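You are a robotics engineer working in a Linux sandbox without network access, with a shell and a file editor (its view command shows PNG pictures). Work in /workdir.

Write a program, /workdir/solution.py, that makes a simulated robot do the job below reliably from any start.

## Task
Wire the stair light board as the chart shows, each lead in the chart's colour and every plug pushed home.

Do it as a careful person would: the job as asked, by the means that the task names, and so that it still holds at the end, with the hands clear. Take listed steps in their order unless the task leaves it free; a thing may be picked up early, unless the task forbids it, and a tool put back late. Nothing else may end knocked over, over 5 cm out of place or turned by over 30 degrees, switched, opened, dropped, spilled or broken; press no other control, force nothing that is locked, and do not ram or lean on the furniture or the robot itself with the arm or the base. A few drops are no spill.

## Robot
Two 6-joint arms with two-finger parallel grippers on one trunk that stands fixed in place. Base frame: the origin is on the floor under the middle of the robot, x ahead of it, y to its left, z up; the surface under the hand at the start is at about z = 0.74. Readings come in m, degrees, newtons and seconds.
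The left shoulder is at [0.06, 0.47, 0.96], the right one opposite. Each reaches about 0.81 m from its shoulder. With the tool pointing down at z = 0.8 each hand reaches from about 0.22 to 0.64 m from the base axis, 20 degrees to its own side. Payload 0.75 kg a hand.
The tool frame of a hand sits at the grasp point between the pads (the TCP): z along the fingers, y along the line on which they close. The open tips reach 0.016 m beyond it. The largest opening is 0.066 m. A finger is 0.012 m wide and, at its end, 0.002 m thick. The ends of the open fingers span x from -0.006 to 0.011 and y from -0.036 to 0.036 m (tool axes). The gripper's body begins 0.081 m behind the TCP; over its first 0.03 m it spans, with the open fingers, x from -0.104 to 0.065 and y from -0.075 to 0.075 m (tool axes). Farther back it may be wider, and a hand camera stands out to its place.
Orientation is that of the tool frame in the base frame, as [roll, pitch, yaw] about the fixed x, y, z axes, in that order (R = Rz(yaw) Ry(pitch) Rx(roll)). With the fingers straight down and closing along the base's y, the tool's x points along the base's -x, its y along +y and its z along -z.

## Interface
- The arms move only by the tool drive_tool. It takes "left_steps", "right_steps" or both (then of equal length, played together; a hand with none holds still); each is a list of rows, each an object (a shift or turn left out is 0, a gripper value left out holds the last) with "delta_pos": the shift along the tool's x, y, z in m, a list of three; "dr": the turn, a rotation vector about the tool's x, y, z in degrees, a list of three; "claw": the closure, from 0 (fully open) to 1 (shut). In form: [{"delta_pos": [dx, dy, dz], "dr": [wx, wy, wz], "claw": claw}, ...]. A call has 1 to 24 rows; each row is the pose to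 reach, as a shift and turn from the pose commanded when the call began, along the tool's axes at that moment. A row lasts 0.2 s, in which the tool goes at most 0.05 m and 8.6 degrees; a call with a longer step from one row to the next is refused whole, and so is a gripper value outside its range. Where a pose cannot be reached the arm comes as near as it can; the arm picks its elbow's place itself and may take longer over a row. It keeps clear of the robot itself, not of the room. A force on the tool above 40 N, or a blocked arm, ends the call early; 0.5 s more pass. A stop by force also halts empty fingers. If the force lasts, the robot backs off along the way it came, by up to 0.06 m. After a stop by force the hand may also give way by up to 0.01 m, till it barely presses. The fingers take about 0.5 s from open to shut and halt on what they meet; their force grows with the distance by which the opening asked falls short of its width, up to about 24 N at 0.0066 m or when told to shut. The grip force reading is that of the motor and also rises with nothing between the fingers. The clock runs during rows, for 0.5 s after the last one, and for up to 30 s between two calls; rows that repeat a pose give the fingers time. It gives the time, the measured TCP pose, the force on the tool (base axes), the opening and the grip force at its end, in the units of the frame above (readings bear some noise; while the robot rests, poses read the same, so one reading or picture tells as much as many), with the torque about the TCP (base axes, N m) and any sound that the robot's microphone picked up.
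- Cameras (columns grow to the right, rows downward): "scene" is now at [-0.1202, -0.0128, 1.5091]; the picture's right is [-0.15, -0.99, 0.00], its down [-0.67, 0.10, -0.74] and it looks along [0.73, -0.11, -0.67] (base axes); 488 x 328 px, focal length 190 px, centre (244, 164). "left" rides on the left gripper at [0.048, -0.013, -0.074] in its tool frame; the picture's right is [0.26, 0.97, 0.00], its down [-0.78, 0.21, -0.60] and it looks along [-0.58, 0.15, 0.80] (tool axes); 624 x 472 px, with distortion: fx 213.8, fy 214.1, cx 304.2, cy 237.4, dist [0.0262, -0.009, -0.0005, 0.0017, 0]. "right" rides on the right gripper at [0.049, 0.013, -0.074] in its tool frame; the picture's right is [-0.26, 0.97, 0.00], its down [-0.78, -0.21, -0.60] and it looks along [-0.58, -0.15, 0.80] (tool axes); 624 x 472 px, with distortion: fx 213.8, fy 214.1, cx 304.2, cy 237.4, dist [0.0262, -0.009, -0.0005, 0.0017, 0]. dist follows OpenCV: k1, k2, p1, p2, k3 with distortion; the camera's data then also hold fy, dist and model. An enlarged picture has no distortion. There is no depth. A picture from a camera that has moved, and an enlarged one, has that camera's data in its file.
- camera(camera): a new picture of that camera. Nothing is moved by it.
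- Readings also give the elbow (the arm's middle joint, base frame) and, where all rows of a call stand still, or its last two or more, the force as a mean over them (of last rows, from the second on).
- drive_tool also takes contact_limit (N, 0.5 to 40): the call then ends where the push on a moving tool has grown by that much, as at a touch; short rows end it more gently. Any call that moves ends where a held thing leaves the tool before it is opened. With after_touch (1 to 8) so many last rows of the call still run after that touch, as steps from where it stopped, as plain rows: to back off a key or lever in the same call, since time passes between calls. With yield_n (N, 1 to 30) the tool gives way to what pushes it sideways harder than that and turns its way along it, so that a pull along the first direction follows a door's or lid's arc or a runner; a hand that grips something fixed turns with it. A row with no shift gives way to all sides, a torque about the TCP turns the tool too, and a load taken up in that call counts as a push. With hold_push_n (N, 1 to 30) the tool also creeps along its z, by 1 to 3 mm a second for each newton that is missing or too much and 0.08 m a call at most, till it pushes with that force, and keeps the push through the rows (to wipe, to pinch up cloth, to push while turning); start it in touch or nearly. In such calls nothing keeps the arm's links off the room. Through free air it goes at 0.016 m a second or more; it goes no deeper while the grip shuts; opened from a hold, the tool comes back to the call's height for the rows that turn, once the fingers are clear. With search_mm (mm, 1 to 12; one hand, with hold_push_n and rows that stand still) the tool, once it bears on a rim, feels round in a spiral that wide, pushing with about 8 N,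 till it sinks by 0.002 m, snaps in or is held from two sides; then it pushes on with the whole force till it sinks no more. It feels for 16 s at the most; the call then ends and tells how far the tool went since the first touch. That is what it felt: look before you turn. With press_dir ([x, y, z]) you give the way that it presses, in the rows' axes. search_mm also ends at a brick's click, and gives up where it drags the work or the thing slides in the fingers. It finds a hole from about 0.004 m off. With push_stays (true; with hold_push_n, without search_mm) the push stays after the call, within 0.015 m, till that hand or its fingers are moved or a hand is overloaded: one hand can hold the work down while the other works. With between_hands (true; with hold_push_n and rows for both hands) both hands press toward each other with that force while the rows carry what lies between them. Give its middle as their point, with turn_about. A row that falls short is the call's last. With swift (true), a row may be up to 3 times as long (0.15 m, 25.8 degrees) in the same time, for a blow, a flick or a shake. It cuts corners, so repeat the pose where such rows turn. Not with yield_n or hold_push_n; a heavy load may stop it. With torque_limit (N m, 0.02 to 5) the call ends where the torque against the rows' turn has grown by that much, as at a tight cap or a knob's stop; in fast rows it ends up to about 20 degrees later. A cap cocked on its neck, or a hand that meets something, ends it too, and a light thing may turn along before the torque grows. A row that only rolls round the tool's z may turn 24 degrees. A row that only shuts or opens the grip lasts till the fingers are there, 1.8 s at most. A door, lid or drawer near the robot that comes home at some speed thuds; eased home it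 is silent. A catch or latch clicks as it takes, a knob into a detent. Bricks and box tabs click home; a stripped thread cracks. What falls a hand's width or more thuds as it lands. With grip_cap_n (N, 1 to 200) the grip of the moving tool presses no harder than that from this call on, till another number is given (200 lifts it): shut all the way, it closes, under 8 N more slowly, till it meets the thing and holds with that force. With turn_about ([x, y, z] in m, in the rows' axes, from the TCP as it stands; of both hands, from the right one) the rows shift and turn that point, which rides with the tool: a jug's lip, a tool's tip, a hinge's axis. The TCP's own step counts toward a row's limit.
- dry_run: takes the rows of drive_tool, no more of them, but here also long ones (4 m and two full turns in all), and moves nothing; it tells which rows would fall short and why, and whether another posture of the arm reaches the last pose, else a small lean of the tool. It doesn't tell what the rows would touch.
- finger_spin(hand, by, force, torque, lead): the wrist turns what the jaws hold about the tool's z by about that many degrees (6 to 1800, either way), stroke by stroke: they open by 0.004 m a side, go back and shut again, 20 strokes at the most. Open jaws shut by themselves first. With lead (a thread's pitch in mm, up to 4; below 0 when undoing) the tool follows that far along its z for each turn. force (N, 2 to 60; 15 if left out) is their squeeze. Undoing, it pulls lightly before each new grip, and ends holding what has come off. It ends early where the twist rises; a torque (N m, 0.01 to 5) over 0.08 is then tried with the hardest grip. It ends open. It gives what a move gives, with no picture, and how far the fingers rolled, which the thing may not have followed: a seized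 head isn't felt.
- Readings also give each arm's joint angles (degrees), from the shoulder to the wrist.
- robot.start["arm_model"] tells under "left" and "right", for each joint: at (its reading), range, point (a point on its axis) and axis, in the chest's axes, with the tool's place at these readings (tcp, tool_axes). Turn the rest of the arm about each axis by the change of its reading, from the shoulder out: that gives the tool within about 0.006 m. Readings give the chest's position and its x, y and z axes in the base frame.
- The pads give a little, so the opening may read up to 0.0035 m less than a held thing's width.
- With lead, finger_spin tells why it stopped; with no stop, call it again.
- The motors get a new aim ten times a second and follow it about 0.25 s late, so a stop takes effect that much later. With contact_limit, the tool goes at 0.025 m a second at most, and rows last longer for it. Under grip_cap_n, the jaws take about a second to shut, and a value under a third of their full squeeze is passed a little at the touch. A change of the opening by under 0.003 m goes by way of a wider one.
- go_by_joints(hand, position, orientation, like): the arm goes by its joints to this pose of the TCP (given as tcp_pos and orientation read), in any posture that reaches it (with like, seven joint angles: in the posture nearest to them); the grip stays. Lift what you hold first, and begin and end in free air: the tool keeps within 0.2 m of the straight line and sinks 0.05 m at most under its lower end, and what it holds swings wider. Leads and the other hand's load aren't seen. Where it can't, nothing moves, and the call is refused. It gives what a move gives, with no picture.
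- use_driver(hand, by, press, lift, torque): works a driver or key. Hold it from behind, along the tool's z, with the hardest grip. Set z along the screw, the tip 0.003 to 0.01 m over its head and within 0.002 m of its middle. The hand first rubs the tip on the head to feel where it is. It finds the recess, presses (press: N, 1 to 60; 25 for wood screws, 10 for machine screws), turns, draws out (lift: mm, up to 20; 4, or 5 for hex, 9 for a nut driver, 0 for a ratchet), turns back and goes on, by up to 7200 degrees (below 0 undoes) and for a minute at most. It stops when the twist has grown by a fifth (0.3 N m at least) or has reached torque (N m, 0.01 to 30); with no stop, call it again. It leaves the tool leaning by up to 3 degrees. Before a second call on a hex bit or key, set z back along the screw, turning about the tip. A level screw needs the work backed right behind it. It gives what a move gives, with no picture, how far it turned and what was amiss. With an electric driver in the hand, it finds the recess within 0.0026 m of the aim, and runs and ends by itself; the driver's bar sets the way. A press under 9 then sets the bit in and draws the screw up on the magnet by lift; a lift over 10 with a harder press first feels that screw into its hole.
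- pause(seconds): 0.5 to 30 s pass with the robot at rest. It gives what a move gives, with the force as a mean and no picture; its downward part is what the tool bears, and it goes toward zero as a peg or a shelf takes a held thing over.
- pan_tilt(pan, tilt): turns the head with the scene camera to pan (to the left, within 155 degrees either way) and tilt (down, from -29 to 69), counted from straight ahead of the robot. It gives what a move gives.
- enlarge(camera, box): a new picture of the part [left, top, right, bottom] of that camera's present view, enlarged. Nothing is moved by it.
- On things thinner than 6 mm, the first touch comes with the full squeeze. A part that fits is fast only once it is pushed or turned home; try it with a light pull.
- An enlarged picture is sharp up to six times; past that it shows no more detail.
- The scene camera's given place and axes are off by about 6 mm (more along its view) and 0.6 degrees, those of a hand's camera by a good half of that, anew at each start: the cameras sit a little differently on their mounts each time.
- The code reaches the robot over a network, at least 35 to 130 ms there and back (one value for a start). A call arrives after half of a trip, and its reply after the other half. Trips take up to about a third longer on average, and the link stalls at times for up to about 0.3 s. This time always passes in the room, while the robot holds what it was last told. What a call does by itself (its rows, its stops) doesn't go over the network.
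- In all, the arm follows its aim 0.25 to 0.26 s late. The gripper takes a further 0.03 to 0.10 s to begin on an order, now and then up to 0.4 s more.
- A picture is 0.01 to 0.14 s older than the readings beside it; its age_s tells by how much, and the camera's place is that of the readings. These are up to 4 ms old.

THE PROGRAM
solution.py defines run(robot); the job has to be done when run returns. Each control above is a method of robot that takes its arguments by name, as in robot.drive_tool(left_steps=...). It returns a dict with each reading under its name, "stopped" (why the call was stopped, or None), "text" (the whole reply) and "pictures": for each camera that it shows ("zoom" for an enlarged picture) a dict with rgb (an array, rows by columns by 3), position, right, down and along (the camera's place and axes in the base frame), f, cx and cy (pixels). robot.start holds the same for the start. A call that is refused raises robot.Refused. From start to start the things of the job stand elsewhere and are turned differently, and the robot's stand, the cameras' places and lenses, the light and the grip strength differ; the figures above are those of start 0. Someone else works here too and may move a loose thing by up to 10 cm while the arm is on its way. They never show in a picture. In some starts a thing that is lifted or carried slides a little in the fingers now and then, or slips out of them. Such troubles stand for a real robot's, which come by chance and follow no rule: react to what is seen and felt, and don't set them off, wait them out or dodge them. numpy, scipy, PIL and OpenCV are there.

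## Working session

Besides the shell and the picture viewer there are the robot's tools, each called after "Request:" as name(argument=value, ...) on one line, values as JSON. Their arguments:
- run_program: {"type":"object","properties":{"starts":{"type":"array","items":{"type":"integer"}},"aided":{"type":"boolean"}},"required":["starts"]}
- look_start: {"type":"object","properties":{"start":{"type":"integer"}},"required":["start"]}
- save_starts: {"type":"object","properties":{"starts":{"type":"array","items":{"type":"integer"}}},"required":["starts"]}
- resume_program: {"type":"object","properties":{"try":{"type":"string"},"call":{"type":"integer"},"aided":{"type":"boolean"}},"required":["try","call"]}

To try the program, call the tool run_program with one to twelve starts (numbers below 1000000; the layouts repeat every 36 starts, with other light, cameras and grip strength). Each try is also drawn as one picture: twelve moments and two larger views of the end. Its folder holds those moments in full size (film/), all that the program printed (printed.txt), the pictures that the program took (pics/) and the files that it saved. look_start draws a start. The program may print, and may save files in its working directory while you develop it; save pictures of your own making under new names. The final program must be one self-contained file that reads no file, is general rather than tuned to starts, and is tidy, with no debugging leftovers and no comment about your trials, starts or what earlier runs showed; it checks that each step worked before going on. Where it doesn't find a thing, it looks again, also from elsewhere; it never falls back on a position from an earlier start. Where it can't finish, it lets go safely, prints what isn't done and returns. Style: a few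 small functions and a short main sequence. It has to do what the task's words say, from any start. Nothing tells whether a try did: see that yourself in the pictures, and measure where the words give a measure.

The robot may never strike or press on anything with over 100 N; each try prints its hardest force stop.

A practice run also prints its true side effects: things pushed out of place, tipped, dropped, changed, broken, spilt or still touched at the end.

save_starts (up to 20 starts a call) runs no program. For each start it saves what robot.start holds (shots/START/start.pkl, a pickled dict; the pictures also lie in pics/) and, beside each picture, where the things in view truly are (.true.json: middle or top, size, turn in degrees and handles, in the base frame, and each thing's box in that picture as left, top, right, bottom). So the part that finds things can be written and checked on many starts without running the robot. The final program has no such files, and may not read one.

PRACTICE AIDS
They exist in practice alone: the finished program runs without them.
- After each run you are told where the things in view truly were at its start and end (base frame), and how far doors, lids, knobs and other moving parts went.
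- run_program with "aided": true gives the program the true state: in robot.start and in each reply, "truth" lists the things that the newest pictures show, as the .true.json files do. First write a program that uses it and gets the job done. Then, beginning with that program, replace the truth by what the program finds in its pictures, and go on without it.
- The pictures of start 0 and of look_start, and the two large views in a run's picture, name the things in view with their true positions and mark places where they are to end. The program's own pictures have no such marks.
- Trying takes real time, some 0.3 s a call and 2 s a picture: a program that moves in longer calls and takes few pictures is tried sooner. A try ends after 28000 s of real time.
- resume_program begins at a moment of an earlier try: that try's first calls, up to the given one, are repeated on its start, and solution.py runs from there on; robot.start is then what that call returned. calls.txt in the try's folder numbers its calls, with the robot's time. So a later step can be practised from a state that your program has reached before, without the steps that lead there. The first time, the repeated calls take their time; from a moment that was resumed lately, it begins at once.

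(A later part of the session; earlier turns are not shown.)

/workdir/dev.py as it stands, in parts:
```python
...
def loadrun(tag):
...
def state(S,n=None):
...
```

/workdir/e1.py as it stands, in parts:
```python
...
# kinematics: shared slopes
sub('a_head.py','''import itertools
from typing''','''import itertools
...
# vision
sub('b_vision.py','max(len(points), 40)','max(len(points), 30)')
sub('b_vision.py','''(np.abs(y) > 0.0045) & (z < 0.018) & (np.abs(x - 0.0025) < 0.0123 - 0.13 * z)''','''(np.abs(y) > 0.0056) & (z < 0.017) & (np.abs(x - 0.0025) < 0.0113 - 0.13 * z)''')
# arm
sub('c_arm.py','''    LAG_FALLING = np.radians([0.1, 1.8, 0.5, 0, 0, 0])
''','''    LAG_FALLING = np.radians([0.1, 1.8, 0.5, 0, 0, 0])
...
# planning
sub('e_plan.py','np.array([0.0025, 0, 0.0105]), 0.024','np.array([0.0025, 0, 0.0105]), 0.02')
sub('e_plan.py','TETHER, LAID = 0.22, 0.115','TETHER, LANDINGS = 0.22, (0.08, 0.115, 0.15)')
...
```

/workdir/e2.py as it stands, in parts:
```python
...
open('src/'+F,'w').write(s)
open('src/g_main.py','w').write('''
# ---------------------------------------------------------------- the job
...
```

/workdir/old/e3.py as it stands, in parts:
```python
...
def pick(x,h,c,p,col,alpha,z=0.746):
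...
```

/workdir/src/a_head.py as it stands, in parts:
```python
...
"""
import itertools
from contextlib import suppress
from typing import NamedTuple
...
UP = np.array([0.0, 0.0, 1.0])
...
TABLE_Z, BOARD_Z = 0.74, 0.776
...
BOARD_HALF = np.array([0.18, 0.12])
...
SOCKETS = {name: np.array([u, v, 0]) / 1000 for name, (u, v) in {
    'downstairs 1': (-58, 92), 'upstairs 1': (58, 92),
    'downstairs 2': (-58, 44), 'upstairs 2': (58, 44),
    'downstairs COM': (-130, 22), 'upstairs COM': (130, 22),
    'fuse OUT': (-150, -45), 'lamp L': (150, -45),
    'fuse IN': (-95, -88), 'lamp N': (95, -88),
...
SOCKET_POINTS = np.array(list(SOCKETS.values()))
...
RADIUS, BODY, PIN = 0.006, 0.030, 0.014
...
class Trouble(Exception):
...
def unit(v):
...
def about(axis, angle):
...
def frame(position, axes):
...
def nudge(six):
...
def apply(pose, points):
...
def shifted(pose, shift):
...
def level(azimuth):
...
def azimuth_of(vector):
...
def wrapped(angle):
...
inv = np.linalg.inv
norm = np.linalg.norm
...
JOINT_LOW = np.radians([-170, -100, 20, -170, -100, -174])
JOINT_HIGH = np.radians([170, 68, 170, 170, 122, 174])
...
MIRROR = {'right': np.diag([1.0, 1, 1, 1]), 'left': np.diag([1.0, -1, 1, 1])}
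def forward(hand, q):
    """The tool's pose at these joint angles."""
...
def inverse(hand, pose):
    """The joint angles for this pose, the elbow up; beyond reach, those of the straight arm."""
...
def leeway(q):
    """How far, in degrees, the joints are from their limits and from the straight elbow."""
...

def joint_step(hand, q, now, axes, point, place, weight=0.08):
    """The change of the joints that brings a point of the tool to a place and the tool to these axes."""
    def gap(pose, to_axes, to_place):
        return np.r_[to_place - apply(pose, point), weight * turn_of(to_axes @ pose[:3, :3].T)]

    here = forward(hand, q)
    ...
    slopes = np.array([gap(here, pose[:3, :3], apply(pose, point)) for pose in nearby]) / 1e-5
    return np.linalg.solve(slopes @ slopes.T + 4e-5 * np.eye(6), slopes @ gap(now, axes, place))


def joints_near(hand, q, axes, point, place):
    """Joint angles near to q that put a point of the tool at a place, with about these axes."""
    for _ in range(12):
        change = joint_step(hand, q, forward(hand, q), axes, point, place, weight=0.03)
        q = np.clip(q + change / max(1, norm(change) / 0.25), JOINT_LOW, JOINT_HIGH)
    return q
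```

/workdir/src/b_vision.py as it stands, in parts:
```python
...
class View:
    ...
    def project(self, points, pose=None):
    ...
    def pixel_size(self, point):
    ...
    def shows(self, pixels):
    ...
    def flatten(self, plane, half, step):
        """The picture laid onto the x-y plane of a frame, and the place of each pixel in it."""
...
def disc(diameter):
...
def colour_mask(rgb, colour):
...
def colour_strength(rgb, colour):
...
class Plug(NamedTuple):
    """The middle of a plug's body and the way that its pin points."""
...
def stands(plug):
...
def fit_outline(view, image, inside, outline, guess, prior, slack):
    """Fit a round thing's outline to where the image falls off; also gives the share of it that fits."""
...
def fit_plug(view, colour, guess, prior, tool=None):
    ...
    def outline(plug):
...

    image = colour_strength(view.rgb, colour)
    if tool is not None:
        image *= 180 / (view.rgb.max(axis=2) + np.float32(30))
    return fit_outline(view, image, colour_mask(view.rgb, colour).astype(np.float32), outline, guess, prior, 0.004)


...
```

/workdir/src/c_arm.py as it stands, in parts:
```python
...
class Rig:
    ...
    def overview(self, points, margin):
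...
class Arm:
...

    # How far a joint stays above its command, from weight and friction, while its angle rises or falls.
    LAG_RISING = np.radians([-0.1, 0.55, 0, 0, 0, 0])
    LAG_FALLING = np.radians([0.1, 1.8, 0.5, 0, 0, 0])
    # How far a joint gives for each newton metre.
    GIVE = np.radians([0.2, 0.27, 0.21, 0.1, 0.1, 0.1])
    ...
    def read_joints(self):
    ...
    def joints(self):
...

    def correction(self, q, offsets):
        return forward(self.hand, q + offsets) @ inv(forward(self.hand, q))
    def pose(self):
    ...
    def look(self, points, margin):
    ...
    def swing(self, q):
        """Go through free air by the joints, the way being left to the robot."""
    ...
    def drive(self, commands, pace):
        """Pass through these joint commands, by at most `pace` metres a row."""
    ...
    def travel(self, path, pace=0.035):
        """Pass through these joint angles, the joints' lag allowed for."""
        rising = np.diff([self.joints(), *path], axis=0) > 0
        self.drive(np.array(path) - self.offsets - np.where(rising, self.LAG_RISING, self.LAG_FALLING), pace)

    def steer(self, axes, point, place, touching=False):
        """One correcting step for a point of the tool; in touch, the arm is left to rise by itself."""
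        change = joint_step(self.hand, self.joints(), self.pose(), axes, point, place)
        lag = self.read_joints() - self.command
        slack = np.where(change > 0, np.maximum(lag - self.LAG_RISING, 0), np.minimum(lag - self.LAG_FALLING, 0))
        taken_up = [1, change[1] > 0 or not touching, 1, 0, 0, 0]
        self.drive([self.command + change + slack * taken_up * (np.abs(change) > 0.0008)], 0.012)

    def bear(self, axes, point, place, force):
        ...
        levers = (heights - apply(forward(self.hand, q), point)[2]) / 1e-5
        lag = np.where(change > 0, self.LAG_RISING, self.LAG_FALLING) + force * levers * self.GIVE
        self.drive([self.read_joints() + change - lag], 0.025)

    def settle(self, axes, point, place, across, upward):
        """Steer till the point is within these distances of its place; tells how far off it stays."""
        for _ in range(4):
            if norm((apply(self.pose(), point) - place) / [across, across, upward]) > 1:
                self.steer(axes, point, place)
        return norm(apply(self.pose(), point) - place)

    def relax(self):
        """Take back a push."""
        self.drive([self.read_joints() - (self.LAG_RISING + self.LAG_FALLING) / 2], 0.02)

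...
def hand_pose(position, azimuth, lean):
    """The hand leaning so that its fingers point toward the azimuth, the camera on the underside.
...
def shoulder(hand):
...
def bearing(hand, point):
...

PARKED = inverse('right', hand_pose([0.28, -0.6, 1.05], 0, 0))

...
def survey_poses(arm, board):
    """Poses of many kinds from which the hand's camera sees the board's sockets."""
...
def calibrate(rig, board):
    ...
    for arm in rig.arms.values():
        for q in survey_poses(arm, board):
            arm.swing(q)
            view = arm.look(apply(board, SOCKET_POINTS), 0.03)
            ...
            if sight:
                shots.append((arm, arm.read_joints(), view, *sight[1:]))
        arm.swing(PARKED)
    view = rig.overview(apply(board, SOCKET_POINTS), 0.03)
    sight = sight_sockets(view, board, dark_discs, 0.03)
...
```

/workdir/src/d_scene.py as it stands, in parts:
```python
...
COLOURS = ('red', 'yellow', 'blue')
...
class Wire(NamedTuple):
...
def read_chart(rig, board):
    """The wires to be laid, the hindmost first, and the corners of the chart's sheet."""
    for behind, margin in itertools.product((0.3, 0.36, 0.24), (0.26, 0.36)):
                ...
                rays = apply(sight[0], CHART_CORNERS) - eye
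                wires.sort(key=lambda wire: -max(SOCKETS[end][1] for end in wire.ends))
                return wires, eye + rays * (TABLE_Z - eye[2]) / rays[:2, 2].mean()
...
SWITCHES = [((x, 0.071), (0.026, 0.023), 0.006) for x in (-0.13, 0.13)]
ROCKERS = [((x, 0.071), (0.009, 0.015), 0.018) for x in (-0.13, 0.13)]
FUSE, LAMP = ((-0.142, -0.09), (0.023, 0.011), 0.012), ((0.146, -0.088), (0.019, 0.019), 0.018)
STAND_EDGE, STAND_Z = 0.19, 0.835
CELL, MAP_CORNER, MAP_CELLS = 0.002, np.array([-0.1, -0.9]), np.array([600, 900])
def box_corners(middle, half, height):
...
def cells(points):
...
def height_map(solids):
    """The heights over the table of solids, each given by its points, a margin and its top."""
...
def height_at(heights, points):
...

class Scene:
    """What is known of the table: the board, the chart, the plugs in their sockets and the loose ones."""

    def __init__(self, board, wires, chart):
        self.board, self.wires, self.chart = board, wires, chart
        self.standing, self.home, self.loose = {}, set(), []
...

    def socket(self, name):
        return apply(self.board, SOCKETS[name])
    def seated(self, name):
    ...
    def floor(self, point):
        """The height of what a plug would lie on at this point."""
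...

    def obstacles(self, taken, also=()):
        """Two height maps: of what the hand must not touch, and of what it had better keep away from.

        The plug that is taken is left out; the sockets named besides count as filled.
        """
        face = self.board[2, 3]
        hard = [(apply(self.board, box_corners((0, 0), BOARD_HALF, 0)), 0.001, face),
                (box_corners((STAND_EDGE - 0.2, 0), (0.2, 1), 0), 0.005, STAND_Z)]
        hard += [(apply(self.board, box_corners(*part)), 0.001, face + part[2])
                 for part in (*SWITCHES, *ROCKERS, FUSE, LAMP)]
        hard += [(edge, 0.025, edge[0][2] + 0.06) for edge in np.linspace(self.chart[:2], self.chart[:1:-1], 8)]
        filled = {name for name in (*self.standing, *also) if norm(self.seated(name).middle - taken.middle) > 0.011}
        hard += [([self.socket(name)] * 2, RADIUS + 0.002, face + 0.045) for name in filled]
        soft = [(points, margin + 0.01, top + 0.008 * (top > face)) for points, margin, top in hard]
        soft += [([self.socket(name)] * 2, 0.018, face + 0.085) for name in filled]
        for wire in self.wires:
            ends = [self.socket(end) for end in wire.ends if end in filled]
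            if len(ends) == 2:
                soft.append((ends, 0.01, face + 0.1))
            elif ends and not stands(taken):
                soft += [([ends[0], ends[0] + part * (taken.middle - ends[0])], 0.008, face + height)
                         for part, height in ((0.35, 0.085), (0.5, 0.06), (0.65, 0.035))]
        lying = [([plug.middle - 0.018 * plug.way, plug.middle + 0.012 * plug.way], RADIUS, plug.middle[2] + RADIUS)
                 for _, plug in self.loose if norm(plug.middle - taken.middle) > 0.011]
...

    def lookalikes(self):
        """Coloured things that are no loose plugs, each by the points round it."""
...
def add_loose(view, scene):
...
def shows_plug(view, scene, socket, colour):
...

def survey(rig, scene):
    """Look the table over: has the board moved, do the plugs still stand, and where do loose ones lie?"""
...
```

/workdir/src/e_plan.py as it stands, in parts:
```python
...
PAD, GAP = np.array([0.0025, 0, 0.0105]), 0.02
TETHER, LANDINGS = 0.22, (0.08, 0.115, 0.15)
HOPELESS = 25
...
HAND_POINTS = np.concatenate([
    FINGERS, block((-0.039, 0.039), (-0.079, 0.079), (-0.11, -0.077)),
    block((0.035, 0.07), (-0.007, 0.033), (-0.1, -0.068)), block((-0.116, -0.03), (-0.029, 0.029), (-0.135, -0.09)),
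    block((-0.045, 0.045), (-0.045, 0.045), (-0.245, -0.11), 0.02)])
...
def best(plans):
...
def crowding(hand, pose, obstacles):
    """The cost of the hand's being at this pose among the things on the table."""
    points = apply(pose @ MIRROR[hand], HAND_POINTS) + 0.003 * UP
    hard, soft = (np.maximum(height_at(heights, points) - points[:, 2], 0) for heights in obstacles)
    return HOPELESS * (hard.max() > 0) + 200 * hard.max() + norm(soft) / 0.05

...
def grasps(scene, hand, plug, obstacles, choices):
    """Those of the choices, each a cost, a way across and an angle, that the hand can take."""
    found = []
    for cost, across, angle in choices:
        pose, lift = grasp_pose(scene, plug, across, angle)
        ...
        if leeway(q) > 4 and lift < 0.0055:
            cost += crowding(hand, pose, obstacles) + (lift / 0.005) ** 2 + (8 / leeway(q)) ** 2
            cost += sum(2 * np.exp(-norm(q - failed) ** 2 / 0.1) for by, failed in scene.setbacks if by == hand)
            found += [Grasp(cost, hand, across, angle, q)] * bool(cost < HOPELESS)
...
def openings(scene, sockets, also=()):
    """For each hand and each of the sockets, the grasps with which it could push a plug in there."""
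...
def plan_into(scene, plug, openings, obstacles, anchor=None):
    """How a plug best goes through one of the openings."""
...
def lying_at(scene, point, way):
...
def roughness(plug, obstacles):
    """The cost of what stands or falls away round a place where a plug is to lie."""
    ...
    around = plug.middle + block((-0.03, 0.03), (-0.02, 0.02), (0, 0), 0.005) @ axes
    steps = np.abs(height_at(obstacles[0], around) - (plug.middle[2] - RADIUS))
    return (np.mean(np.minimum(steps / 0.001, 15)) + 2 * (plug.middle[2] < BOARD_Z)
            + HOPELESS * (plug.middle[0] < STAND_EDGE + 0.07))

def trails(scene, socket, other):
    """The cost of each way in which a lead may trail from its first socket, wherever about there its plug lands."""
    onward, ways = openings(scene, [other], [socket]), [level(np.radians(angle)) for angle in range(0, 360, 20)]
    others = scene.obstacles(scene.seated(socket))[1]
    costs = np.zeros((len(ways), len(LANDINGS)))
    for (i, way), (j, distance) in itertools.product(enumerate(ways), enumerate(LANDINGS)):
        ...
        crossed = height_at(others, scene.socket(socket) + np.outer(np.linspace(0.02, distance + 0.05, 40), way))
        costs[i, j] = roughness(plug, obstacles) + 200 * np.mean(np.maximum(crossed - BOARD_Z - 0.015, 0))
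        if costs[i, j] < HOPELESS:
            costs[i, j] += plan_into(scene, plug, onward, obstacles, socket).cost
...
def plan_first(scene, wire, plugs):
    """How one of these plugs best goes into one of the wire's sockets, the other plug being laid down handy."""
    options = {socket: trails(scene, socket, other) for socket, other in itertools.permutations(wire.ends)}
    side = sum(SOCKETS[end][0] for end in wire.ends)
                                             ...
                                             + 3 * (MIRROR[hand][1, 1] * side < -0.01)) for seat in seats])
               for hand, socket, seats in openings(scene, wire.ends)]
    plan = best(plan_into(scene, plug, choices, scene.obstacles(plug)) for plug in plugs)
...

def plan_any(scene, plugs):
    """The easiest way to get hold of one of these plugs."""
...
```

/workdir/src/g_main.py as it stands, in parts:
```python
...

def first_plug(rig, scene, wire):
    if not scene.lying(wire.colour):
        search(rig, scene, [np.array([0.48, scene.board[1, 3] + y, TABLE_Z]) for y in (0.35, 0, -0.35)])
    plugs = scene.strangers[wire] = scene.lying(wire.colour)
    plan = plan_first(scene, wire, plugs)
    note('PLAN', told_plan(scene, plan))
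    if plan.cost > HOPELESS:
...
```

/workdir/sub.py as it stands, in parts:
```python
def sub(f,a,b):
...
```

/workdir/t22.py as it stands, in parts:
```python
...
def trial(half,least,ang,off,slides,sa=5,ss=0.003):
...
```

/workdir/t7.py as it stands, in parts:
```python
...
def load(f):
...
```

View /workdir/v/a.png

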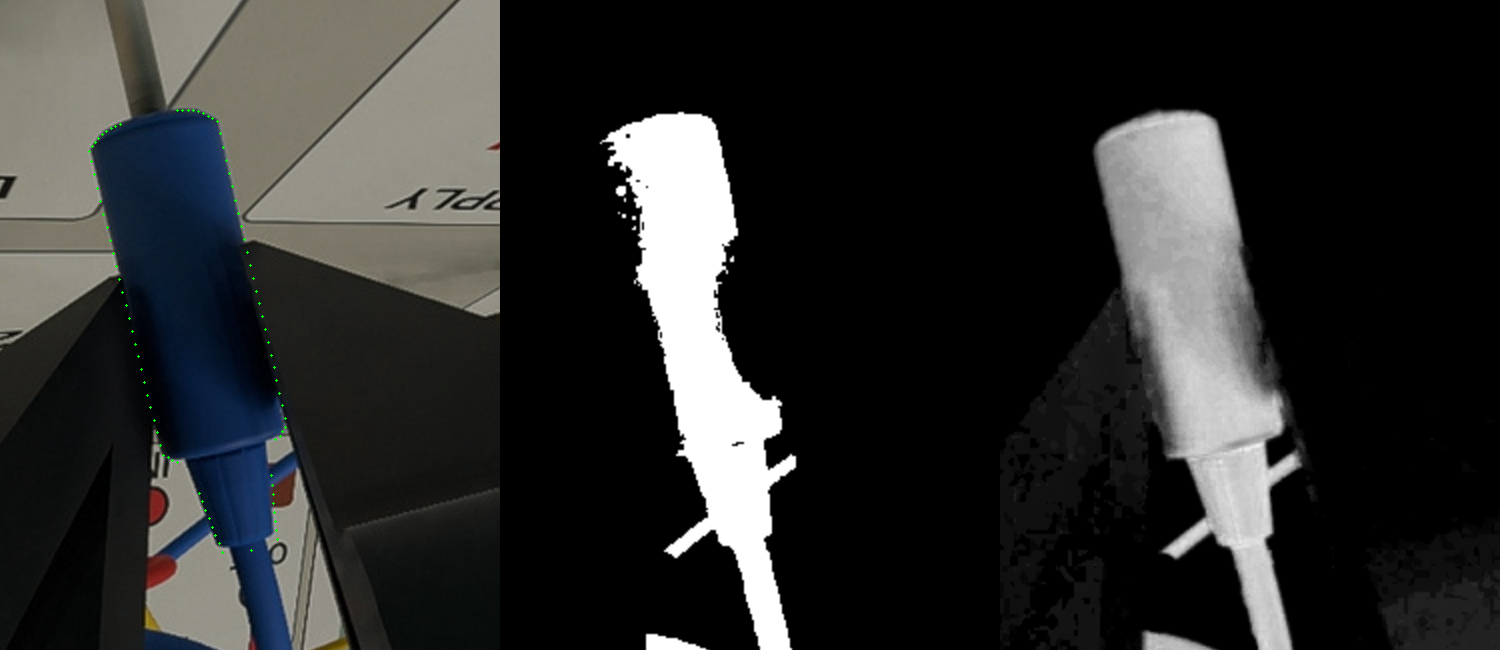

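```bash
cd /workdir; cat t11.py; cat t22.py; cat sub.py; python3 - <<'E'
from sub import sub
# ---- kinematics: keep near the seed, which matters at the straight wrist
sub('a_head.py','''def joint_step(hand, q, now, axes, point, place, weight=0.08):
    """The change of the joints that brings a point of the tool to a place and the tool to these axes."""''',
'''def joint_step(hand, q, now, axes, point, place, weight=0.08, rather=0):
    """The change of the joints that brings a point of the tool to a place and the tool to these axes.

    Where that leaves the change open, as at a straight wrist, it is the one that is `rather` wanted.
    """''')
sub('a_head.py','slopes @ gap(now, axes, place))','slopes @ gap(now, axes, place) + 4e-5 * rather)')
sub('a_head.py','''def joints_near(hand, q, axes, point, place):
    """Joint angles near to q that put a point of the tool at a place, with about these axes."""
    for _ in range(12):
        change = joint_step(hand, q, forward(hand, q), axes, point, place, weight=0.03)
        q = np.clip(q + change / max(1, norm(change) / 0.25), JOINT_LOW, JOINT_HIGH)''',
'''def joints_near(hand, seed, axes, point, place):
    """Joint angles near to the seed that put a point of the tool at a place, with about these axes."""
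    q = seed
    for _ in range(12):
        change = joint_step(hand, q, forward(hand, q), axes, point, place, 0.03, (seed - q) * [0, 0, 0, 1, 0, 0])
        q = np.clip(q + change / max(1, norm(change) / 0.25), JOINT_LOW, JOINT_HIGH)''')
# ---- held fit on a picture of even brightness
sub('b_vision.py','''    image = colour_strength(view.rgb, colour)
    if tool is not None:
        image *= 180 / (view.rgb.max(axis=2) + np.float32(30))
    return fit_outline(view, image, colour_mask(view.rgb, colour).astype(np.float32), outline, guess, prior, 0.004)''',
'''    rgb = view.rgb if tool is None else view.rgb * (180 / (view.rgb.max(axis=2, keepdims=True) + np.float32(30)))
    inside = colour_mask(rgb, colour).astype(np.float32)
    return fit_outline(view, colour_strength(rgb, colour), inside, outline, guess, prior, 0.004)''')
# ---- friction by reach
sub('c_arm.py','''    # How far a joint stays above its command, from weight and friction, while its angle rises or falls.
    LAG_RISING = np.radians([-0.1, 0.55, 0, 0, 0, 0])
    LAG_FALLING = np.radians([0.1, 1.8, 0.5, 0, 0, 0])
''','')
sub('c_arm.py','''    def correction(self, q, offsets):''','''    def lag(self, q, rising):
        """How far the joints stay above their command, from weight and friction, as their angles rise or fall."""
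        reach = norm((forward(self.hand, q)[:3, 3] - shoulder(self.hand))[:2])
        return np.radians(np.where(rising, [-0.12, 0.45, -0.08, 0, 0, 0], [0.12, 0.1 + 3.1 * reach, 0.48, 0, 0, 0]))

    def correction(self, q, offsets):''')
sub('c_arm.py','''        rising = np.diff([self.joints(), *path], axis=0) > 0
        self.drive(np.array(path) - self.offsets - np.where(rising, self.LAG_RISING, self.LAG_FALLING), pace)''',
'''        changes = np.diff([self.joints(), *path], axis=0)
        self.drive([q - self.offsets - self.lag(q, change > 0) for q, change in zip(path, changes)], pace)''')
sub('c_arm.py','''        lag = self.read_joints() - self.command
        slack = np.where(change > 0, np.maximum(lag - self.LAG_RISING, 0), np.minimum(lag - self.LAG_FALLING, 0))
        taken_up = [1, change[1] > 0 or not touching, 1, 0, 0, 0]
        self.drive([self.command + change + slack * taken_up * (np.abs(change) > 0.0008)], 0.012)''',
'''        slack = self.read_joints() - self.command - self.lag(self.joints(), change > 0)
        taken_up = np.array([1, change[1] > 0 or not touching, 1, 0, 0, 0]) * (np.abs(change) > 0.0008)
        self.drive([self.command + change + slack * taken_up * (slack * change > 0)], 0.012)''')
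sub('c_arm.py','lag = np.where(change > 0, self.LAG_RISING, self.LAG_FALLING) + force * levers * self.GIVE\n        self.drive([self.read_joints() + change - lag], 0.025)',
 'self.drive([self.read_joints() + change - self.lag(q, change > 0) - force * levers * self.GIVE], 0.025)')
sub('c_arm.py','''        self.drive([self.read_joints() - (self.LAG_RISING + self.LAG_FALLING) / 2], 0.02)''',
'''        q = self.read_joints()
        self.drive([q - (self.lag(q, True) + self.lag(q, False)) / 2], 0.02)''')
sub('c_arm.py','''"""Steer till the point is within these distances of its place; tells how far off it stays."""''','''"""Steer till the point is within these distances of its place."""''')
sub('c_arm.py','''                self.steer(axes, point, place)
        return norm(apply(self.pose(), point) - place)
''','''                self.steer(axes, point, place)
''')
sub('c_arm.py',"PARKED = inverse('right', hand_pose([0.28, -0.6, 1.05], 0, 0))",
"# Out of the way and out of the overview, with the hand's camera on the board.\nPARKED = inverse('right', hand_pose([0.28, -0.56, 1.05], 1.25, 1.05) @ nudge([0, 0, 0, 0, 0, -0.35]))")
sub('c_arm.py','''        for q in survey_poses(arm, board):
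            arm.swing(q)''','''        for q in (*survey_poses(arm, board), PARKED):
            arm.swing(q)''')
sub('c_arm.py','''                shots.append((arm, arm.read_joints(), view, *sight[1:]))
        arm.swing(PARKED)
''','''                shots.append((arm, arm.read_joints(), view, *sight[1:]))
''')
E
python3 t22.py 2>&1 | tail -15
```

```text
exec(open('dev.py').read())
note=print
W=[Wire('yellow',('downstairs 1','upstairs 1')),Wire('yellow',('downstairs 2','upstairs 2')),Wire('red',('downstairs COM','fuse OUT')),Wire('red',('upstairs COM','lamp L')),Wire('red',('fuse IN','supply L')),Wire('blue',('lamp N','supply N'))]
def truth_scene(s):
    T={}
    for c in ('scene','left','right'):
        for t in json.load(open(f'shots/{s}/pics/000_{c}.true.json'))['things']: T[(t['name'],tuple(t['centre']))]=t
    T=list(T.values()); B=[t for t in T if 'board' in t['name']][0]
    board=frame([*B['centre'][:2],BOARD_Z],about(2,np.radians(B['yaw'])))
    c=board[:3,3]; chart=np.array([[c[0]+.2,c[1]+.2,.74],[c[0]+.2,c[1]-.2,.74],[c[0]+.33,c[1]-.2,1.0],[c[0]+.33,c[1]+.2,1.0]])
    sc=Scene(board,W,chart)
    sc.loose=[(t['name'].split()[0],Plug(np.array(t['centre']),level(np.radians(t['yaw']-90)))) for t in T if 'plug' in t['name']]
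    return sc
def ps(sc,p):
    if not p.pick: return 'NONE'
    return '%.1f %s %s th%.0f g%.0f (%.1f) -> %s b%.0f sw%.0f (%.1f)'%(p.cost,p.pick.hand[0],p.plug.middle[:2].round(2),np.degrees(p.pick.angle),np.degrees(np.arccos(min(1,-p.pick.across[2]))),p.pick.cost,p.socket,np.degrees(p.seat.angle),np.degrees(wrapped(azimuth_of(p.seat.across)-bearing(p.seat.hand,sc.socket(p.socket)))),p.seat.cost)+('' if p.trail is None else ' L%s'%(apply(inv(sc.board),sc.socket(p.socket)+0.115*p.trail)[:2]*1000).round())
if __name__=='__main__':
  for s in map(int,sys.argv[1:]):
    sc=truth_scene(s); print('start',s,sc.board[:2,3],len(sc.loose)); t=time.time()
    for w in W:
        p=plan_first(sc,w,[p for c,p in sc.loose if c==w.colour])
        if not p.pick: print('  NONE',w.colour,[p.middle[:2] for c,p in sc.loose if c==w.colour]); sc.standing.update({e:w.colour for e in w.ends}); continue
        sc.loose=[(c,x) for c,x in sc.loose if c!=w.colour or norm(x.middle-p.plug.middle)>0.05]
        sc.standing[p.socket]=w.colour; o=[e for e in w.ends if e!=p.socket][0]
        pl=lying_at(sc,sc.socket(p.socket)+0.115*p.trail,p.trail); p2=plan_into(sc,pl,openings(sc,[o]),sc.obstacles(pl),p.socket); sc.standing[o]=w.colour
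        print('  ',ps(sc,p),'||',ps(sc,p2))
    print(round(time.time()-t,1))
__name__='x'
exec(open('heldset.py').read())
hi={61,64,75,85,90,101,110,115,128,137,142,183,185,199,208,213,261,266,332,337,383,388,433,438,481,486,527,532,652,655,278,286,291,302,570,578,583,594,601,609,614}
R=[]
for tag in ('017','018_start0','018_start7','018_start8'):
    for r in heldset(tag):
        if tag=='017' and r['n'] in (594,601,609,614): continue
        th=np.radians(r['cands'][int(r['n'] in hi)] if tag=='017' else r['cands'][np.abs(r['cands']-r['est']).argmin()])
        w=np.array([np.sin(th),0,np.cos(th)]); r['true']=Plug((r['c']-0.0025*w)*[1,0,1],w); r['th']=np.degrees(th); r['tag']=tag[-1]; R.append(r)
def fit3(r,g,half,least,ang,off):
    view,colour,tool=r['v'],r['colour'],r['T']
    def outline(plug):
        points,normals=silhouette(view,plug)
        local, eye = apply(inv(tool), plug.middle + points), apply(inv(tool), view.pose[:3, 3])
        x, y, z = np.linspace(local, (local + eye) / 2, 20).T
        hidden = np.any((np.abs(y) > half) & (z < 0.017) & (np.abs(x - 0.0025) < 0.0113 - 0.13 * z), axis=1)
        r['cnt']=(~hidden).sum()
        return points[~hidden],normals[~hidden]
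    def prior(p):
        h=p.moved(inv(tool)); return [h.middle[1]/.001,h.way[1]/.02,np.cross(h.way,g.way)[1]/ang,np.cross(g.way,h.middle-g.middle)[1]/off]
    if 'im' not in r: r['im']=colour_strength(view.rgb,colour)*180/(view.rgb.max(axis=2)+np.float32(30)); r['mask']=colour_mask(view.rgb,colour).astype(np.float32)
    p,s=fit_outline(view,r['im'],r['mask'],outline,g.moved(tool),prior,0.004)
    return s*max(r['cnt'],40)/max(r['cnt'],least),p.moved(inv(tool))
def trial(half,least,ang,off,slides,sa=5,ss=0.003):
    rng=np.random.default_rng(0); E=[]; t=time.time()
    for r in R:
        th=np.radians(r['th']+rng.normal()*sa); w=np.array([np.sin(th),0,np.cos(th)]); g=swivelled(Plug(r['true'].middle+rng.normal(size=3)*[.7e-3,0,.7e-3],r['true'].way),w,rng.normal()*ss)
        s,h=max((fit3(r,swivelled(g,g.way,sl),half,least,ang,off) for sl in slides),key=lambda x:x[0])
        E.append((np.degrees(np.arctan2(h.way[0],h.way[2]))-r['th'],*((h.tip-r['true'].tip)*1000),s,r['n'],r['cnt']))
    E=np.array(E); print(half,least,ang,off,slides,'th bias %.1f rms %.1f max %.0f'%(np.median(E[:,0]),np.sqrt((E[:,0]**2).mean()),np.abs(E[:,0]).max()),'tip',E[:,1:4].mean(0).round(1),E[:,1:4].std(0).round(1),'share',np.percentile(E[:,4],[0,10,50]).round(2),'cnt',np.percentile(E[:,6],[0,10,50]).round(),E[np.abs(E[:,0])>6,5].astype(int)[:12],round(time.time()-t),flush=True)
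if len(sys.argv)<2:
  print(len(R))
  for a in ((.0045,24,.04,.0006,(0,)),(.0045,24,.04,.0006,(0,.004,-.004)),(.0052,24,.04,.0006,(0,.004,-.004)),(.0056,24,.04,.0006,(0,.004,-.004)),(.0052,24,.08,.001,(0,.004,-.004)),(.0062,24,.08,.001,(0,.004,-.004))): trial(*a)
def sub(f,a,b):
    f='/workdir/src/'+f; s=open(f).read(); assert s.count(a)==1,(f,a,s.count(a)); open(f,'w').write(s.replace(a,b))
68
0.0045 24 0.04 0.0006 (0,) th bias -1.2 rms 3.5 max 12 tip [-0.1 -0.5  1. ] [1.3 0.6 1.8] share [0.33 0.76 1.  ] cnt [20. 24. 35.] [110 233 383 457 481 557 570 677] 22
0.0045 24 0.04 0.0006 (0, 0.004, -0.004) th bias -1.2 rms 2.9 max 10 tip [-0.1 -0.5  1.1] [1.1 0.6 1.6] share [0.47 0.77 1.  ] cnt [15. 23. 35.] [110 233 457 557 677] 65
0.0052 24 0.04 0.0006 (0, 0.004, -0.004) th bias -1.3 rms 2.9 max 9 tip [-0.  -0.5  1. ] [1.  0.6 1.6] share [0.57 0.73 0.93] cnt [25. 32. 40.] [557 677] 60
0.0056 24 0.04 0.0006 (0, 0.004, -0.004) th bias -1.2 rms 2.8 max 9 tip [-0.  -0.5  1.1] [1.  0.6 1.5] share [0.55 0.71 0.9 ] cnt [29. 35. 45.] [557 677] 60
0.0052 24 0.08 0.001 (0, 0.004, -0.004) th bias -1.6 rms 3.0 max 8 tip [-0.2 -0.6  1.6] [0.9 0.6 1.3] share [0.67 0.79 0.95] cnt [24. 32. 40.] [110 233 409 557 655] 52
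0.0062 24 0.08 0.001 (0, 0.004, -0.004) th bias -0.8 rms 2.6 max 7 tip [ 0.1 -0.5  1.4] [1.4 0.6 1.5] share [0.34 0.74 0.86] cnt [34. 49. 56.] [527 545 557 652] 61
```

```bash
cd /workdir; python3 - <<'E'
s=open('t22.py').read()
s=s.replace("r['mask']=colour_mask(view.rgb,colour)","r['mask']=colour_mask(view.rgb*(180/(view.rgb.max(axis=2,keepdims=True)+np.float32(30))),colour)")
s=s[:s.index("  for a in ((.0045")]+"  trial(.0056,24,.04,.0006,(0,.004,-.004))\n"
open('t22b.py','w').write(s)
E
python3 t22b.py; python3 t27.py | head -1
python3 - <<'E'
from sub import sub
s=open('/workdir/src/d_scene.py').read()
a=s.index('class Scene:'); b=s.index('    def socket(self')
s=s[:a]+'''def cable_map(points):
    """The heights of cables, given by points on them, with their loops filled in."""
    heights = np.full(MAP_CELLS, TABLE_Z, np.float32)
    np.maximum.at(heights, tuple(cells(points).T), points[:, 2])
    return cv2.morphologyEx(cv2.dilate(heights, disc(0.01 / CELL)), cv2.MORPH_CLOSE, disc(0.04 / CELL))


class Obstacles(NamedTuple):
    """Height maps: of what the hand must not touch, of what it had better keep away from, and of the cables."""
    hard: np.ndarray
    soft: np.ndarray
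    cables: np.ndarray


class Scene:
    """What is known of the table: the board, the chart, the plugs in their sockets and the loose ones."""

    def __init__(self, board, face, wires, chart):
        self.board, self.face, self.wires, self.chart = board, face, wires, chart
        self.standing, self.home, self.loose = {}, set(), []
        self.cables = cable_map(np.zeros((0, 3)))
        self.strangers, self.trying, self.setbacks = {}, (None, None), []

    def without(self, plugs):
        """The scene as it will be when these loose plugs are gone."""
        scene = copy.copy(self)
        scene.loose = [(colour, plug) for colour, plug in self.loose if not any(plug is gone for gone in plugs)]
        return scene

'''+s[b:]
a=s.index('    def obstacles(self'); b=s.index('    def lookalikes')
s=s[:a]+'''    def obstacles(self, taken, also=()):
        """What is in the way of a hand that takes this plug; the sockets named besides count as filled."""
        face = self.board[2, 3]
        hard = [(apply(self.board, box_corners((0, 0), BOARD_HALF, 0)), 0.001, face),
                (box_corners((STAND_EDGE - 0.2, 0), (0.2, 1), 0), 0.005, STAND_Z)]
        hard += [(apply(self.board, box_corners(*part)), 0.001, face + part[2])
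                 for part in (*SWITCHES, *ROCKERS, FUSE, LAMP)]
        hard += [(edge, 0.025, edge[0][2] + 0.06) for edge in np.linspace(self.chart[:2], self.chart[:1:-1], 8)]
        filled = {name for name in (*self.standing, *also) if norm(self.seated(name).middle - taken.middle) > 0.011}
        hard += [([self.socket(name)] * 2, RADIUS + 0.002, face + 0.045) for name in filled]
        soft = [(points, margin + 0.01, top + 0.008 * (top > face)) for points, margin, top in hard]
        soft += [([self.socket(name)] * 2, 0.018, face + 0.085) for name in filled]
        for wire in self.wires:
            ends = [self.socket(end) for end in wire.ends if end in filled]
            if len(ends) == 1 and not stands(taken):
                soft += [([ends[0], ends[0] + part * (taken.middle - ends[0])], 0.008, face + height)
                         for part, height in ((0.35, 0.085), (0.5, 0.06), (0.65, 0.035))]
        others = [plug for _, plug in self.loose if norm(plug.middle - taken.middle) > 0.011]
        lying = [([plug.middle - 0.018 * plug.way, plug.middle + 0.012 * plug.way], RADIUS, plug.middle[2] + RADIUS)
                 for plug in others]
        return Obstacles(height_map(hard + lying), height_map(soft + lying), self.cables)

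'''+s[b:]
a=s.index('def survey(rig')
s=s[:a]+'''def face_picture(view, board, margin=0.0, step=0.001):
    """The board's face, or what lies at its place, as if seen from straight above."""
    return cv2.GaussianBlur(view.flatten(board, BOARD_HALF + margin, step)[0].max(axis=2), (0, 0), 0.0015 / step)


def follow_board(view, scene):
    """The board's pose, from where the picture shows its face."""
    board = scene.board
    for margin, yaws in ((0.12, range(-24, 25, 3)), (0.008, np.arange(-2, 2.1, 0.25))):
        matches = []
        for yaw in np.radians(yaws):
            turned = board @ nudge([0, 0, 0, 0, 0, yaw])
            scores = cv2.matchTemplate(face_picture(view, turned, margin), scene.face, cv2.TM_CCOEFF_NORMED)
            _, score, _, (column, row) = cv2.minMaxLoc(scores)
            matches.append((score, turned @ nudge([column / 1000 - margin, row / 1000 - margin, 0, 0, 0, 0])))
        score, board = max(matches, key=lambda match: match[0])
    moved = norm(apply(board, SOCKET_POINTS) - apply(scene.board, SOCKET_POINTS), axis=1).max()
    note('board', round(score, 2), mm(moved), 'MOVED' * bool(score > 0.4 and moved > 0.003))
    return board if score > 0.4 and moved > 0.003 else scene.board


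def find_cables(rig, scene):
    """Map the cables that arch over the board: they are where all three cameras see a colour."""
    x, y, z = np.mgrid[-0.25:0.25:0.003, -0.19:0.19:0.003, 0.024:0.14:0.003]
    points = apply(scene.board, np.stack([x, y, z], -1).reshape(-1, 3))
    corners = apply(scene.board, box_corners((0, 0), (0.25, 0.19), 0.14))
    for view in (rig.overview(corners, 0), *(arm.look(corners, 0) for arm in rig.arms.values())):
        coloured = sum(colour_mask(view.rgb, colour) for colour in COLOURS)
        coloured = cv2.dilate(coloured, disc(0.008 / view.pixel_size(scene.board[:3, 3])))
        points = points[view.shows(view.project(points))]
        columns, rows = np.round(view.project(points)).astype(int).T
        points = points[coloured[rows, columns] > 0]
    scene.cables = cable_map(points)
    return points


def survey(rig, scene):
    """Look the table over: has the board moved, do the plugs still stand, and where do loose ones lie?"""
    views = [rig.overview(box_corners((0.5, y), (0.27, 0.27), 0) + TABLE_Z * UP, 0.01)
             for y in scene.board[1, 3] + np.array([0, 0.44, -0.44])]
    if scene.face is None:
        scene.face = face_picture(views[0], scene.board)
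    scene.board = follow_board(views[0], scene)
    scene.standing = {socket: colour for socket, colour in scene.standing.items()
                      if shows_plug(views[0], scene, socket, colour)}
    scene.home &= set(scene.standing)
    scene.loose = []
    for view in views:
        add_loose(view, scene)
'''
s=s.replace("def __init__(self, board, face, wires, chart):\n        self.board, self.face, self.wires, self.chart = board, face, wires, chart","def __init__(self, board, wires, chart):\n        self.board, self.face, self.wires, self.chart = board, None, wires, chart")
s=s.replace("wires.sort(key=lambda wire: -max(SOCKETS[end][1] for end in wire.ends))","wires.sort(key=lambda wire: sum(SOCKETS[end] for end in wire.ends) ** [2, 1, 1] @ [1, -0.1, 0])")
s=s.replace("The wires to be laid, the hindmost first, and","The wires to be laid, from the middle of the board outward, and")
open('/workdir/src/d_scene.py','w').write(s)
sub('a_head.py','import itertools\n','import copy\nimport itertools\n')
E
cat > t28.py <<'E'
exec(open('dev.py').read())
def note(*a): print(*a,end=' | ')
def mm(v): return np.round(1000*np.asarray(v),1)
for tag in ('021_start6','021_start16','021_start0'):
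    d,L,S,V=loadrun(tag); st,sc=state(S); ks=sorted(S)
    sc.face=face_picture(V[ks[0]-2],sc.board); t=time.time()
    for k in ks[1:]:
        if k-2 in V and L[k-3][1].get('camera')=='scene':
            sc.board=follow_board(V[k-2],sc); T=[t for t in L[k-3][2].get('truth',[]) if 'board' in t['name']]
            if T: print(k,mm(sc.board[:2,3]-T[0]['centre'][:2]),np.degrees(azimuth_of(sc.board[:,0])).round(1),T[0]['yaw'])
    print((time.time()-t)/len(ks))
E
python3 t28.py | awk 'NR%2==0 || /MOVED/'
```

```text
68
0.0056 24 0.04 0.0006 (0, 0.004, -0.004) th bias -1.2 rms 2.8 max 9 tip [-0.  -0.6  1.1] [0.9 0.6 1.4] share [0.57 0.71 0.9 ] cnt [29. 36. 45.] [557 677] 55
0.8867924528301887 Plug(middle=array([0.0047, 0.0006, 0.0171]), way=array([ 0.8497, -0.003 ,  0.5273]))
board 0.96 0.0  | board 0.97 0.0  | board 0.93 0.0  | board 0.93 0.0  | board 0.89 0.0  | board 0.89 0.0  | board 0.87 0.0  | board 0.86 0.0  | board 0.83 0.0  | board 0.82 50.7 MOVED | board 0.83 26.2 MOVED | board 0.83 0.0  | board 0.83 0.0  | board 0.83 0.0  | board 0.83 0.0  | 1.3192776590585709
board 0.99 0.0  | board 0.99 0.0  | board 0.97 0.0  | board 0.96 0.0  | board 0.94 0.0  | board 0.95 0.0  | board 0.95 0.0  | board 0.92 0.0  | board 0.92 0.0  | board 0.77 34.3 MOVED | board 0.93 5.6 MOVED | board 0.91 0.0  | board 0.91 0.0  | board 0.91 0.0  | board 0.91 0.0  | board 0.91 0.0  | 1.1518381623660816
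```

```bash
cd /workdir; cat > t28.py <<'E'
exec(open('dev.py').read())
def note(*a): pass
def mm(v): return np.round(1000*np.asarray(v),1)
for tag in ('021_start6','021_start16'):
    d,L,S,V=loadrun(tag); st,sc=state(S); ks=sorted(S)
    sc.face=face_picture(V[ks[0]-2],sc.board); t=time.time()
    for k in ks[1:2]+ks[-3:-2]:
        sc.board=follow_board(V[k-2],sc); T=[t for l in L[:k] for t in l[2].get('truth') or [] if 'board' in t['name']]
        print(k,mm(sc.board[:2,3]-T[-1]['centre'][:2]),np.degrees(azimuth_of(sc.board[:,0])).round(1),T[-1]['yaw'])
E
python3 t28.py
python3 - <<'E'
from sub import sub
sub('e_plan.py','''    points = apply(pose @ MIRROR[hand], HAND_POINTS) + 0.003 * UP
    hard, soft = (np.maximum(height_at(heights, points) - points[:, 2], 0) for heights in obstacles)
    return HOPELESS * (hard.max() > 0) + 200 * hard.max() + norm(soft) / 0.05''',
'''    points = apply(pose @ MIRROR[hand], HAND_POINTS) + 0.0015 * UP
    hard, soft, cables = (np.maximum(height_at(heights, points) - points[:, 2], 0) for heights in obstacles)
    return HOPELESS * (hard.max() > 0) + 200 * hard.max() + norm(soft) / 0.05 + min(norm(cables) / 0.015, 12)''')
sub('e_plan.py','''    found = []
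    for cost, across, angle in choices:''','''    found, sunk = [], max(0, scene.floor(plug.middle) + RADIUS - plug.middle[2]) * UP
    for cost, across, angle in choices:''')
sub('e_plan.py','''            cost += crowding(hand, pose, obstacles) + (lift / 0.005) ** 2 + (8 / leeway(q)) ** 2
''','''            cost += crowding(hand, shifted(pose, sunk), obstacles) + (lift / 0.005) ** 2
            cost += (8 / leeway(q)) ** 2 + np.exp(-(q[4] / 0.15) ** 2)
''')
sub('e_plan.py','''    steps = np.abs(height_at(obstacles[0], around) - (plug.middle[2] - RADIUS))
    return (np.mean(np.minimum(steps / 0.001, 15)) + 2 * (plug.middle[2] < BOARD_Z)
            + HOPELESS * (plug.middle[0] < STAND_EDGE + 0.07))''',
'''    heights = np.maximum(height_at(obstacles.hard, around), height_at(obstacles.cables, around))
    steps = np.abs(heights - (plug.middle[2] - RADIUS))
    return np.mean(np.minimum(steps / 0.001, 15)) + HOPELESS * (plug.middle[0] < STAND_EDGE + 0.07)


def entanglement(scene, plug):
    """The cost of laying a plug down on or near the leads that lie on the table."""
    leads = [other.middle - back * other.way for _, other in scene.loose for back in (0, 0.04, 0.08, 0.12)]
    return max((6 * np.exp(-(norm(point - plug.middle) / 0.045) ** 2) for point in leads), default=0)''')
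sub('e_plan.py','''    others = scene.obstacles(scene.seated(socket))[1]
''','''    others = np.maximum(scene.obstacles(scene.seated(socket)).soft, scene.cables)
''')
sub('e_plan.py','''        costs[i, j] = roughness(plug, obstacles) + 200 * np.mean(np.maximum(crossed - BOARD_Z - 0.015, 0))
''','''        costs[i, j] = (roughness(plug, obstacles) + entanglement(scene, plug)
                       + 200 * np.mean(np.maximum(crossed - BOARD_Z - 0.015, 0)))
''')
sub('e_plan.py','''    """How one of these plugs best goes into one of the wire's sockets, the other plug being laid down handy."""
    options = {socket: trails(scene, socket, other) for socket, other in itertools.permutations(wire.ends)}''',
'''    """How a lead with these plugs best goes into one of the wire's sockets, its other plug being laid down handy."""
    after = scene.without(plugs)
    options = {socket: trails(after, socket, other) for socket, other in itertools.permutations(wire.ends)}''')
sub('e_plan.py','for hand, socket, seats in openings(scene, wire.ends)]','for hand, socket, seats in openings(after, wire.ends)]')
sub('e_plan.py','''def plan_any(scene''','''def leads_of(plugs):
    """The plugs in groups: those that lie side by side belong to one lead."""
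    groups = {tuple(norm(other.middle - plug.middle) < 0.06 for other in plugs) for plug in plugs}
    return [list(itertools.compress(plugs, group)) for group in groups]


def plan_any(scene''')
sub('e_plan.py',"TETHER, LANDINGS = 0.22, (0.08, 0.115, 0.15)","TETHER, LANDINGS = 0.22, (0.095, 0.12, 0.145)")
sub('g_main.py',"plan = plan_first(scene, wire, plugs)\n","plan = best(plan_first(scene, wire, lead) for lead in leads_of(plugs))\n")
sub('g_main.py',"def first_plug(rig, scene, wire):\n","def first_plug(rig, scene, wire):\n    find_cables(rig, scene)\n")
E
cat > t11.py <<'E'
exec(open('dev.py').read())
note=print
W=[Wire('yellow',('downstairs 1','upstairs 1')),Wire('yellow',('downstairs 2','upstairs 2')),Wire('red',('downstairs COM','fuse OUT')),Wire('red',('upstairs COM','lamp L')),Wire('red',('fuse IN','supply L')),Wire('blue',('lamp N','supply N'))]
def truth_scene(s):
    T={}
    for c in ('scene','left','right'):
        for t in json.load(open(f'shots/{s}/pics/000_{c}.true.json'))['things']: T[(t['name'],tuple(t['centre']))]=t
    T=list(T.values()); B=[t for t in T if 'board' in t['name']][0]
    board=frame([*B['centre'][:2],BOARD_Z],about(2,np.radians(B['yaw'])))
    c=board[:3,3]; chart=np.array([[c[0]+.2,c[1]+.2,.74],[c[0]+.2,c[1]-.2,.74],[c[0]+.33,c[1]-.2,1.0],[c[0]+.33,c[1]+.2,1.0]])
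    sc=Scene(board,W,chart)
    sc.loose=[(t['name'].split()[0],Plug(np.array(t['centre']),level(np.radians(t['yaw']-90)))) for t in T if 'plug' in t['name']]
    return sc
def ps(sc,p):
    if not p.pick: return 'NONE'
    return '%.1f %s th%.0f (%.1f) -> %s b%.0f sw%.0f (%.1f)'%(p.cost,p.pick.hand[0],np.degrees(p.pick.angle),p.pick.cost,p.socket.replace('stairs',''),np.degrees(p.seat.angle),np.degrees(wrapped(azimuth_of(p.seat.across)-bearing(p.seat.hand,sc.socket(p.socket)))),p.seat.cost)+('' if p.trail is None else ' L%s'%(apply(inv(sc.board),sc.socket(p.socket)+0.12*p.trail)[:2]*1000).round())
def arch(sc,w,toward):
    a,b=(sc.socket(e)+0.042*UP for e in w.ends); d=norm(a-b); side=unit(np.cross(UP,b-a)); side*=np.sign(side@(toward-a))
    h=0.045 if d>0.1 else 0.06; lean=0.2 if d>0.1 else 0.9; t=np.linspace(0,np.pi,60)[:,None]
    P=(a+b)/2+np.cos(t)*(a-b)/2+h*np.sin(t)*(np.cos(lean*np.sin(t))*UP+np.sin(lean*np.sin(t))*side)
    return np.concatenate([P+0.005*np.array(o) for o in itertools.product((-1,0,1),repeat=3)])
if __name__=='__main__':
  order=[int(c) for c in sys.argv[1]]
  for s in map(int,sys.argv[2:]):
    sc=truth_scene(s); print('start',s,sc.board[:2,3],len(sc.loose)); t=time.time(); pts=np.zeros((0,3))
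    for w in [W[i] for i in order]:
        plugs=sc.lying(w.colour) or [Plug(np.array([0.45,-0.4,0.746]),level(np.pi))]
        p=best(plan_first(sc,w,lead) for lead in leads_of(plugs))
        if not p.pick: print('  NONE',w.colour,[p.middle[:2] for c,p in sc.loose if c==w.colour]); sc.standing.update({e:w.colour for e in w.ends}); continue
        sc.loose=[(c,x) for c,x in sc.loose if c!=w.colour or norm(x.middle-p.plug.middle)>0.05]
        sc.standing[p.socket]=w.colour; o=[e for e in w.ends if e!=p.socket][0]
        pl=lying_at(sc,sc.socket(p.socket)+0.12*p.trail,p.trail); p2=plan_into(sc,pl,openings(sc,[o]),sc.obstacles(pl),p.socket); sc.standing[o]=w.colour
        pts=np.r_[pts,arch(sc,w,pl.middle)]; sc.cables=cable_map(pts)
        if w.colour!='yellow': print('  ',ps(sc,p),'||',ps(sc,p2))
    print(round(time.time()-t,1))
E
ls shots; (python3 t11.py 014523 16 22 0 8 > v/o1.txt &  python3 t11.py 012345 16 22 0 8 > v/o2.txt; wait); cat v/o1.txt v/o2.txt
```

```text
77 [ 4.6 -1.1] -89.2 -89.0
417 [ 3.7 -0.8] -97.7 -98.0
0
1
10
11
12
13
14
15
16
17
18
19
2
20
21
22
23
24
25
26
27
28
29
3
30
31
32
33
34
35
4
5
6
7
8
9Traceback (most recent call last):
  File "/workdir/t28.py", line 9, in <module>
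    print(k,mm(sc.board[:2,3]-T[-1]['centre'][:2]),np.degrees(azimuth_of(sc.board[:,0])).round(1),T[-1]['yaw'])
                              ~^^^^
IndexError: list index out of range
Traceback (most recent call last):
  File "/workdir/t11.py", line 25, in <module>
    sc=truth_scene(s); print('start',s,sc.board[:2,3],len(sc.loose)); t=time.time(); pts=np.zeros((0,3))
  File "/workdir/t11.py", line 8, in truth_scene
    T=list(T.values()); B=[t for t in T if 'board' in t['name']][0]
                          ~~~~~~~~~~~~~~~~~~~~~~~~~~~~~~~~~~~~~~^^^
IndexError: list index out of range
Traceback (most recent call last):
  File "/workdir/t11.py", line 25, in <module>
    sc=truth_scene(s); print('start',s,sc.board[:2,3],len(sc.loose)); t=time.time(); pts=np.zeros((0,3))
  File "/workdir/t11.py", line 8, in truth_scene
    T=list(T.values()); B=[t for t in T if 'board' in t['name']][0]
                          ~~~~~~~~~~~~~~~~~~~~~~~~~~~~~~~~~~~~~~^^^
IndexError: list index out of range
```

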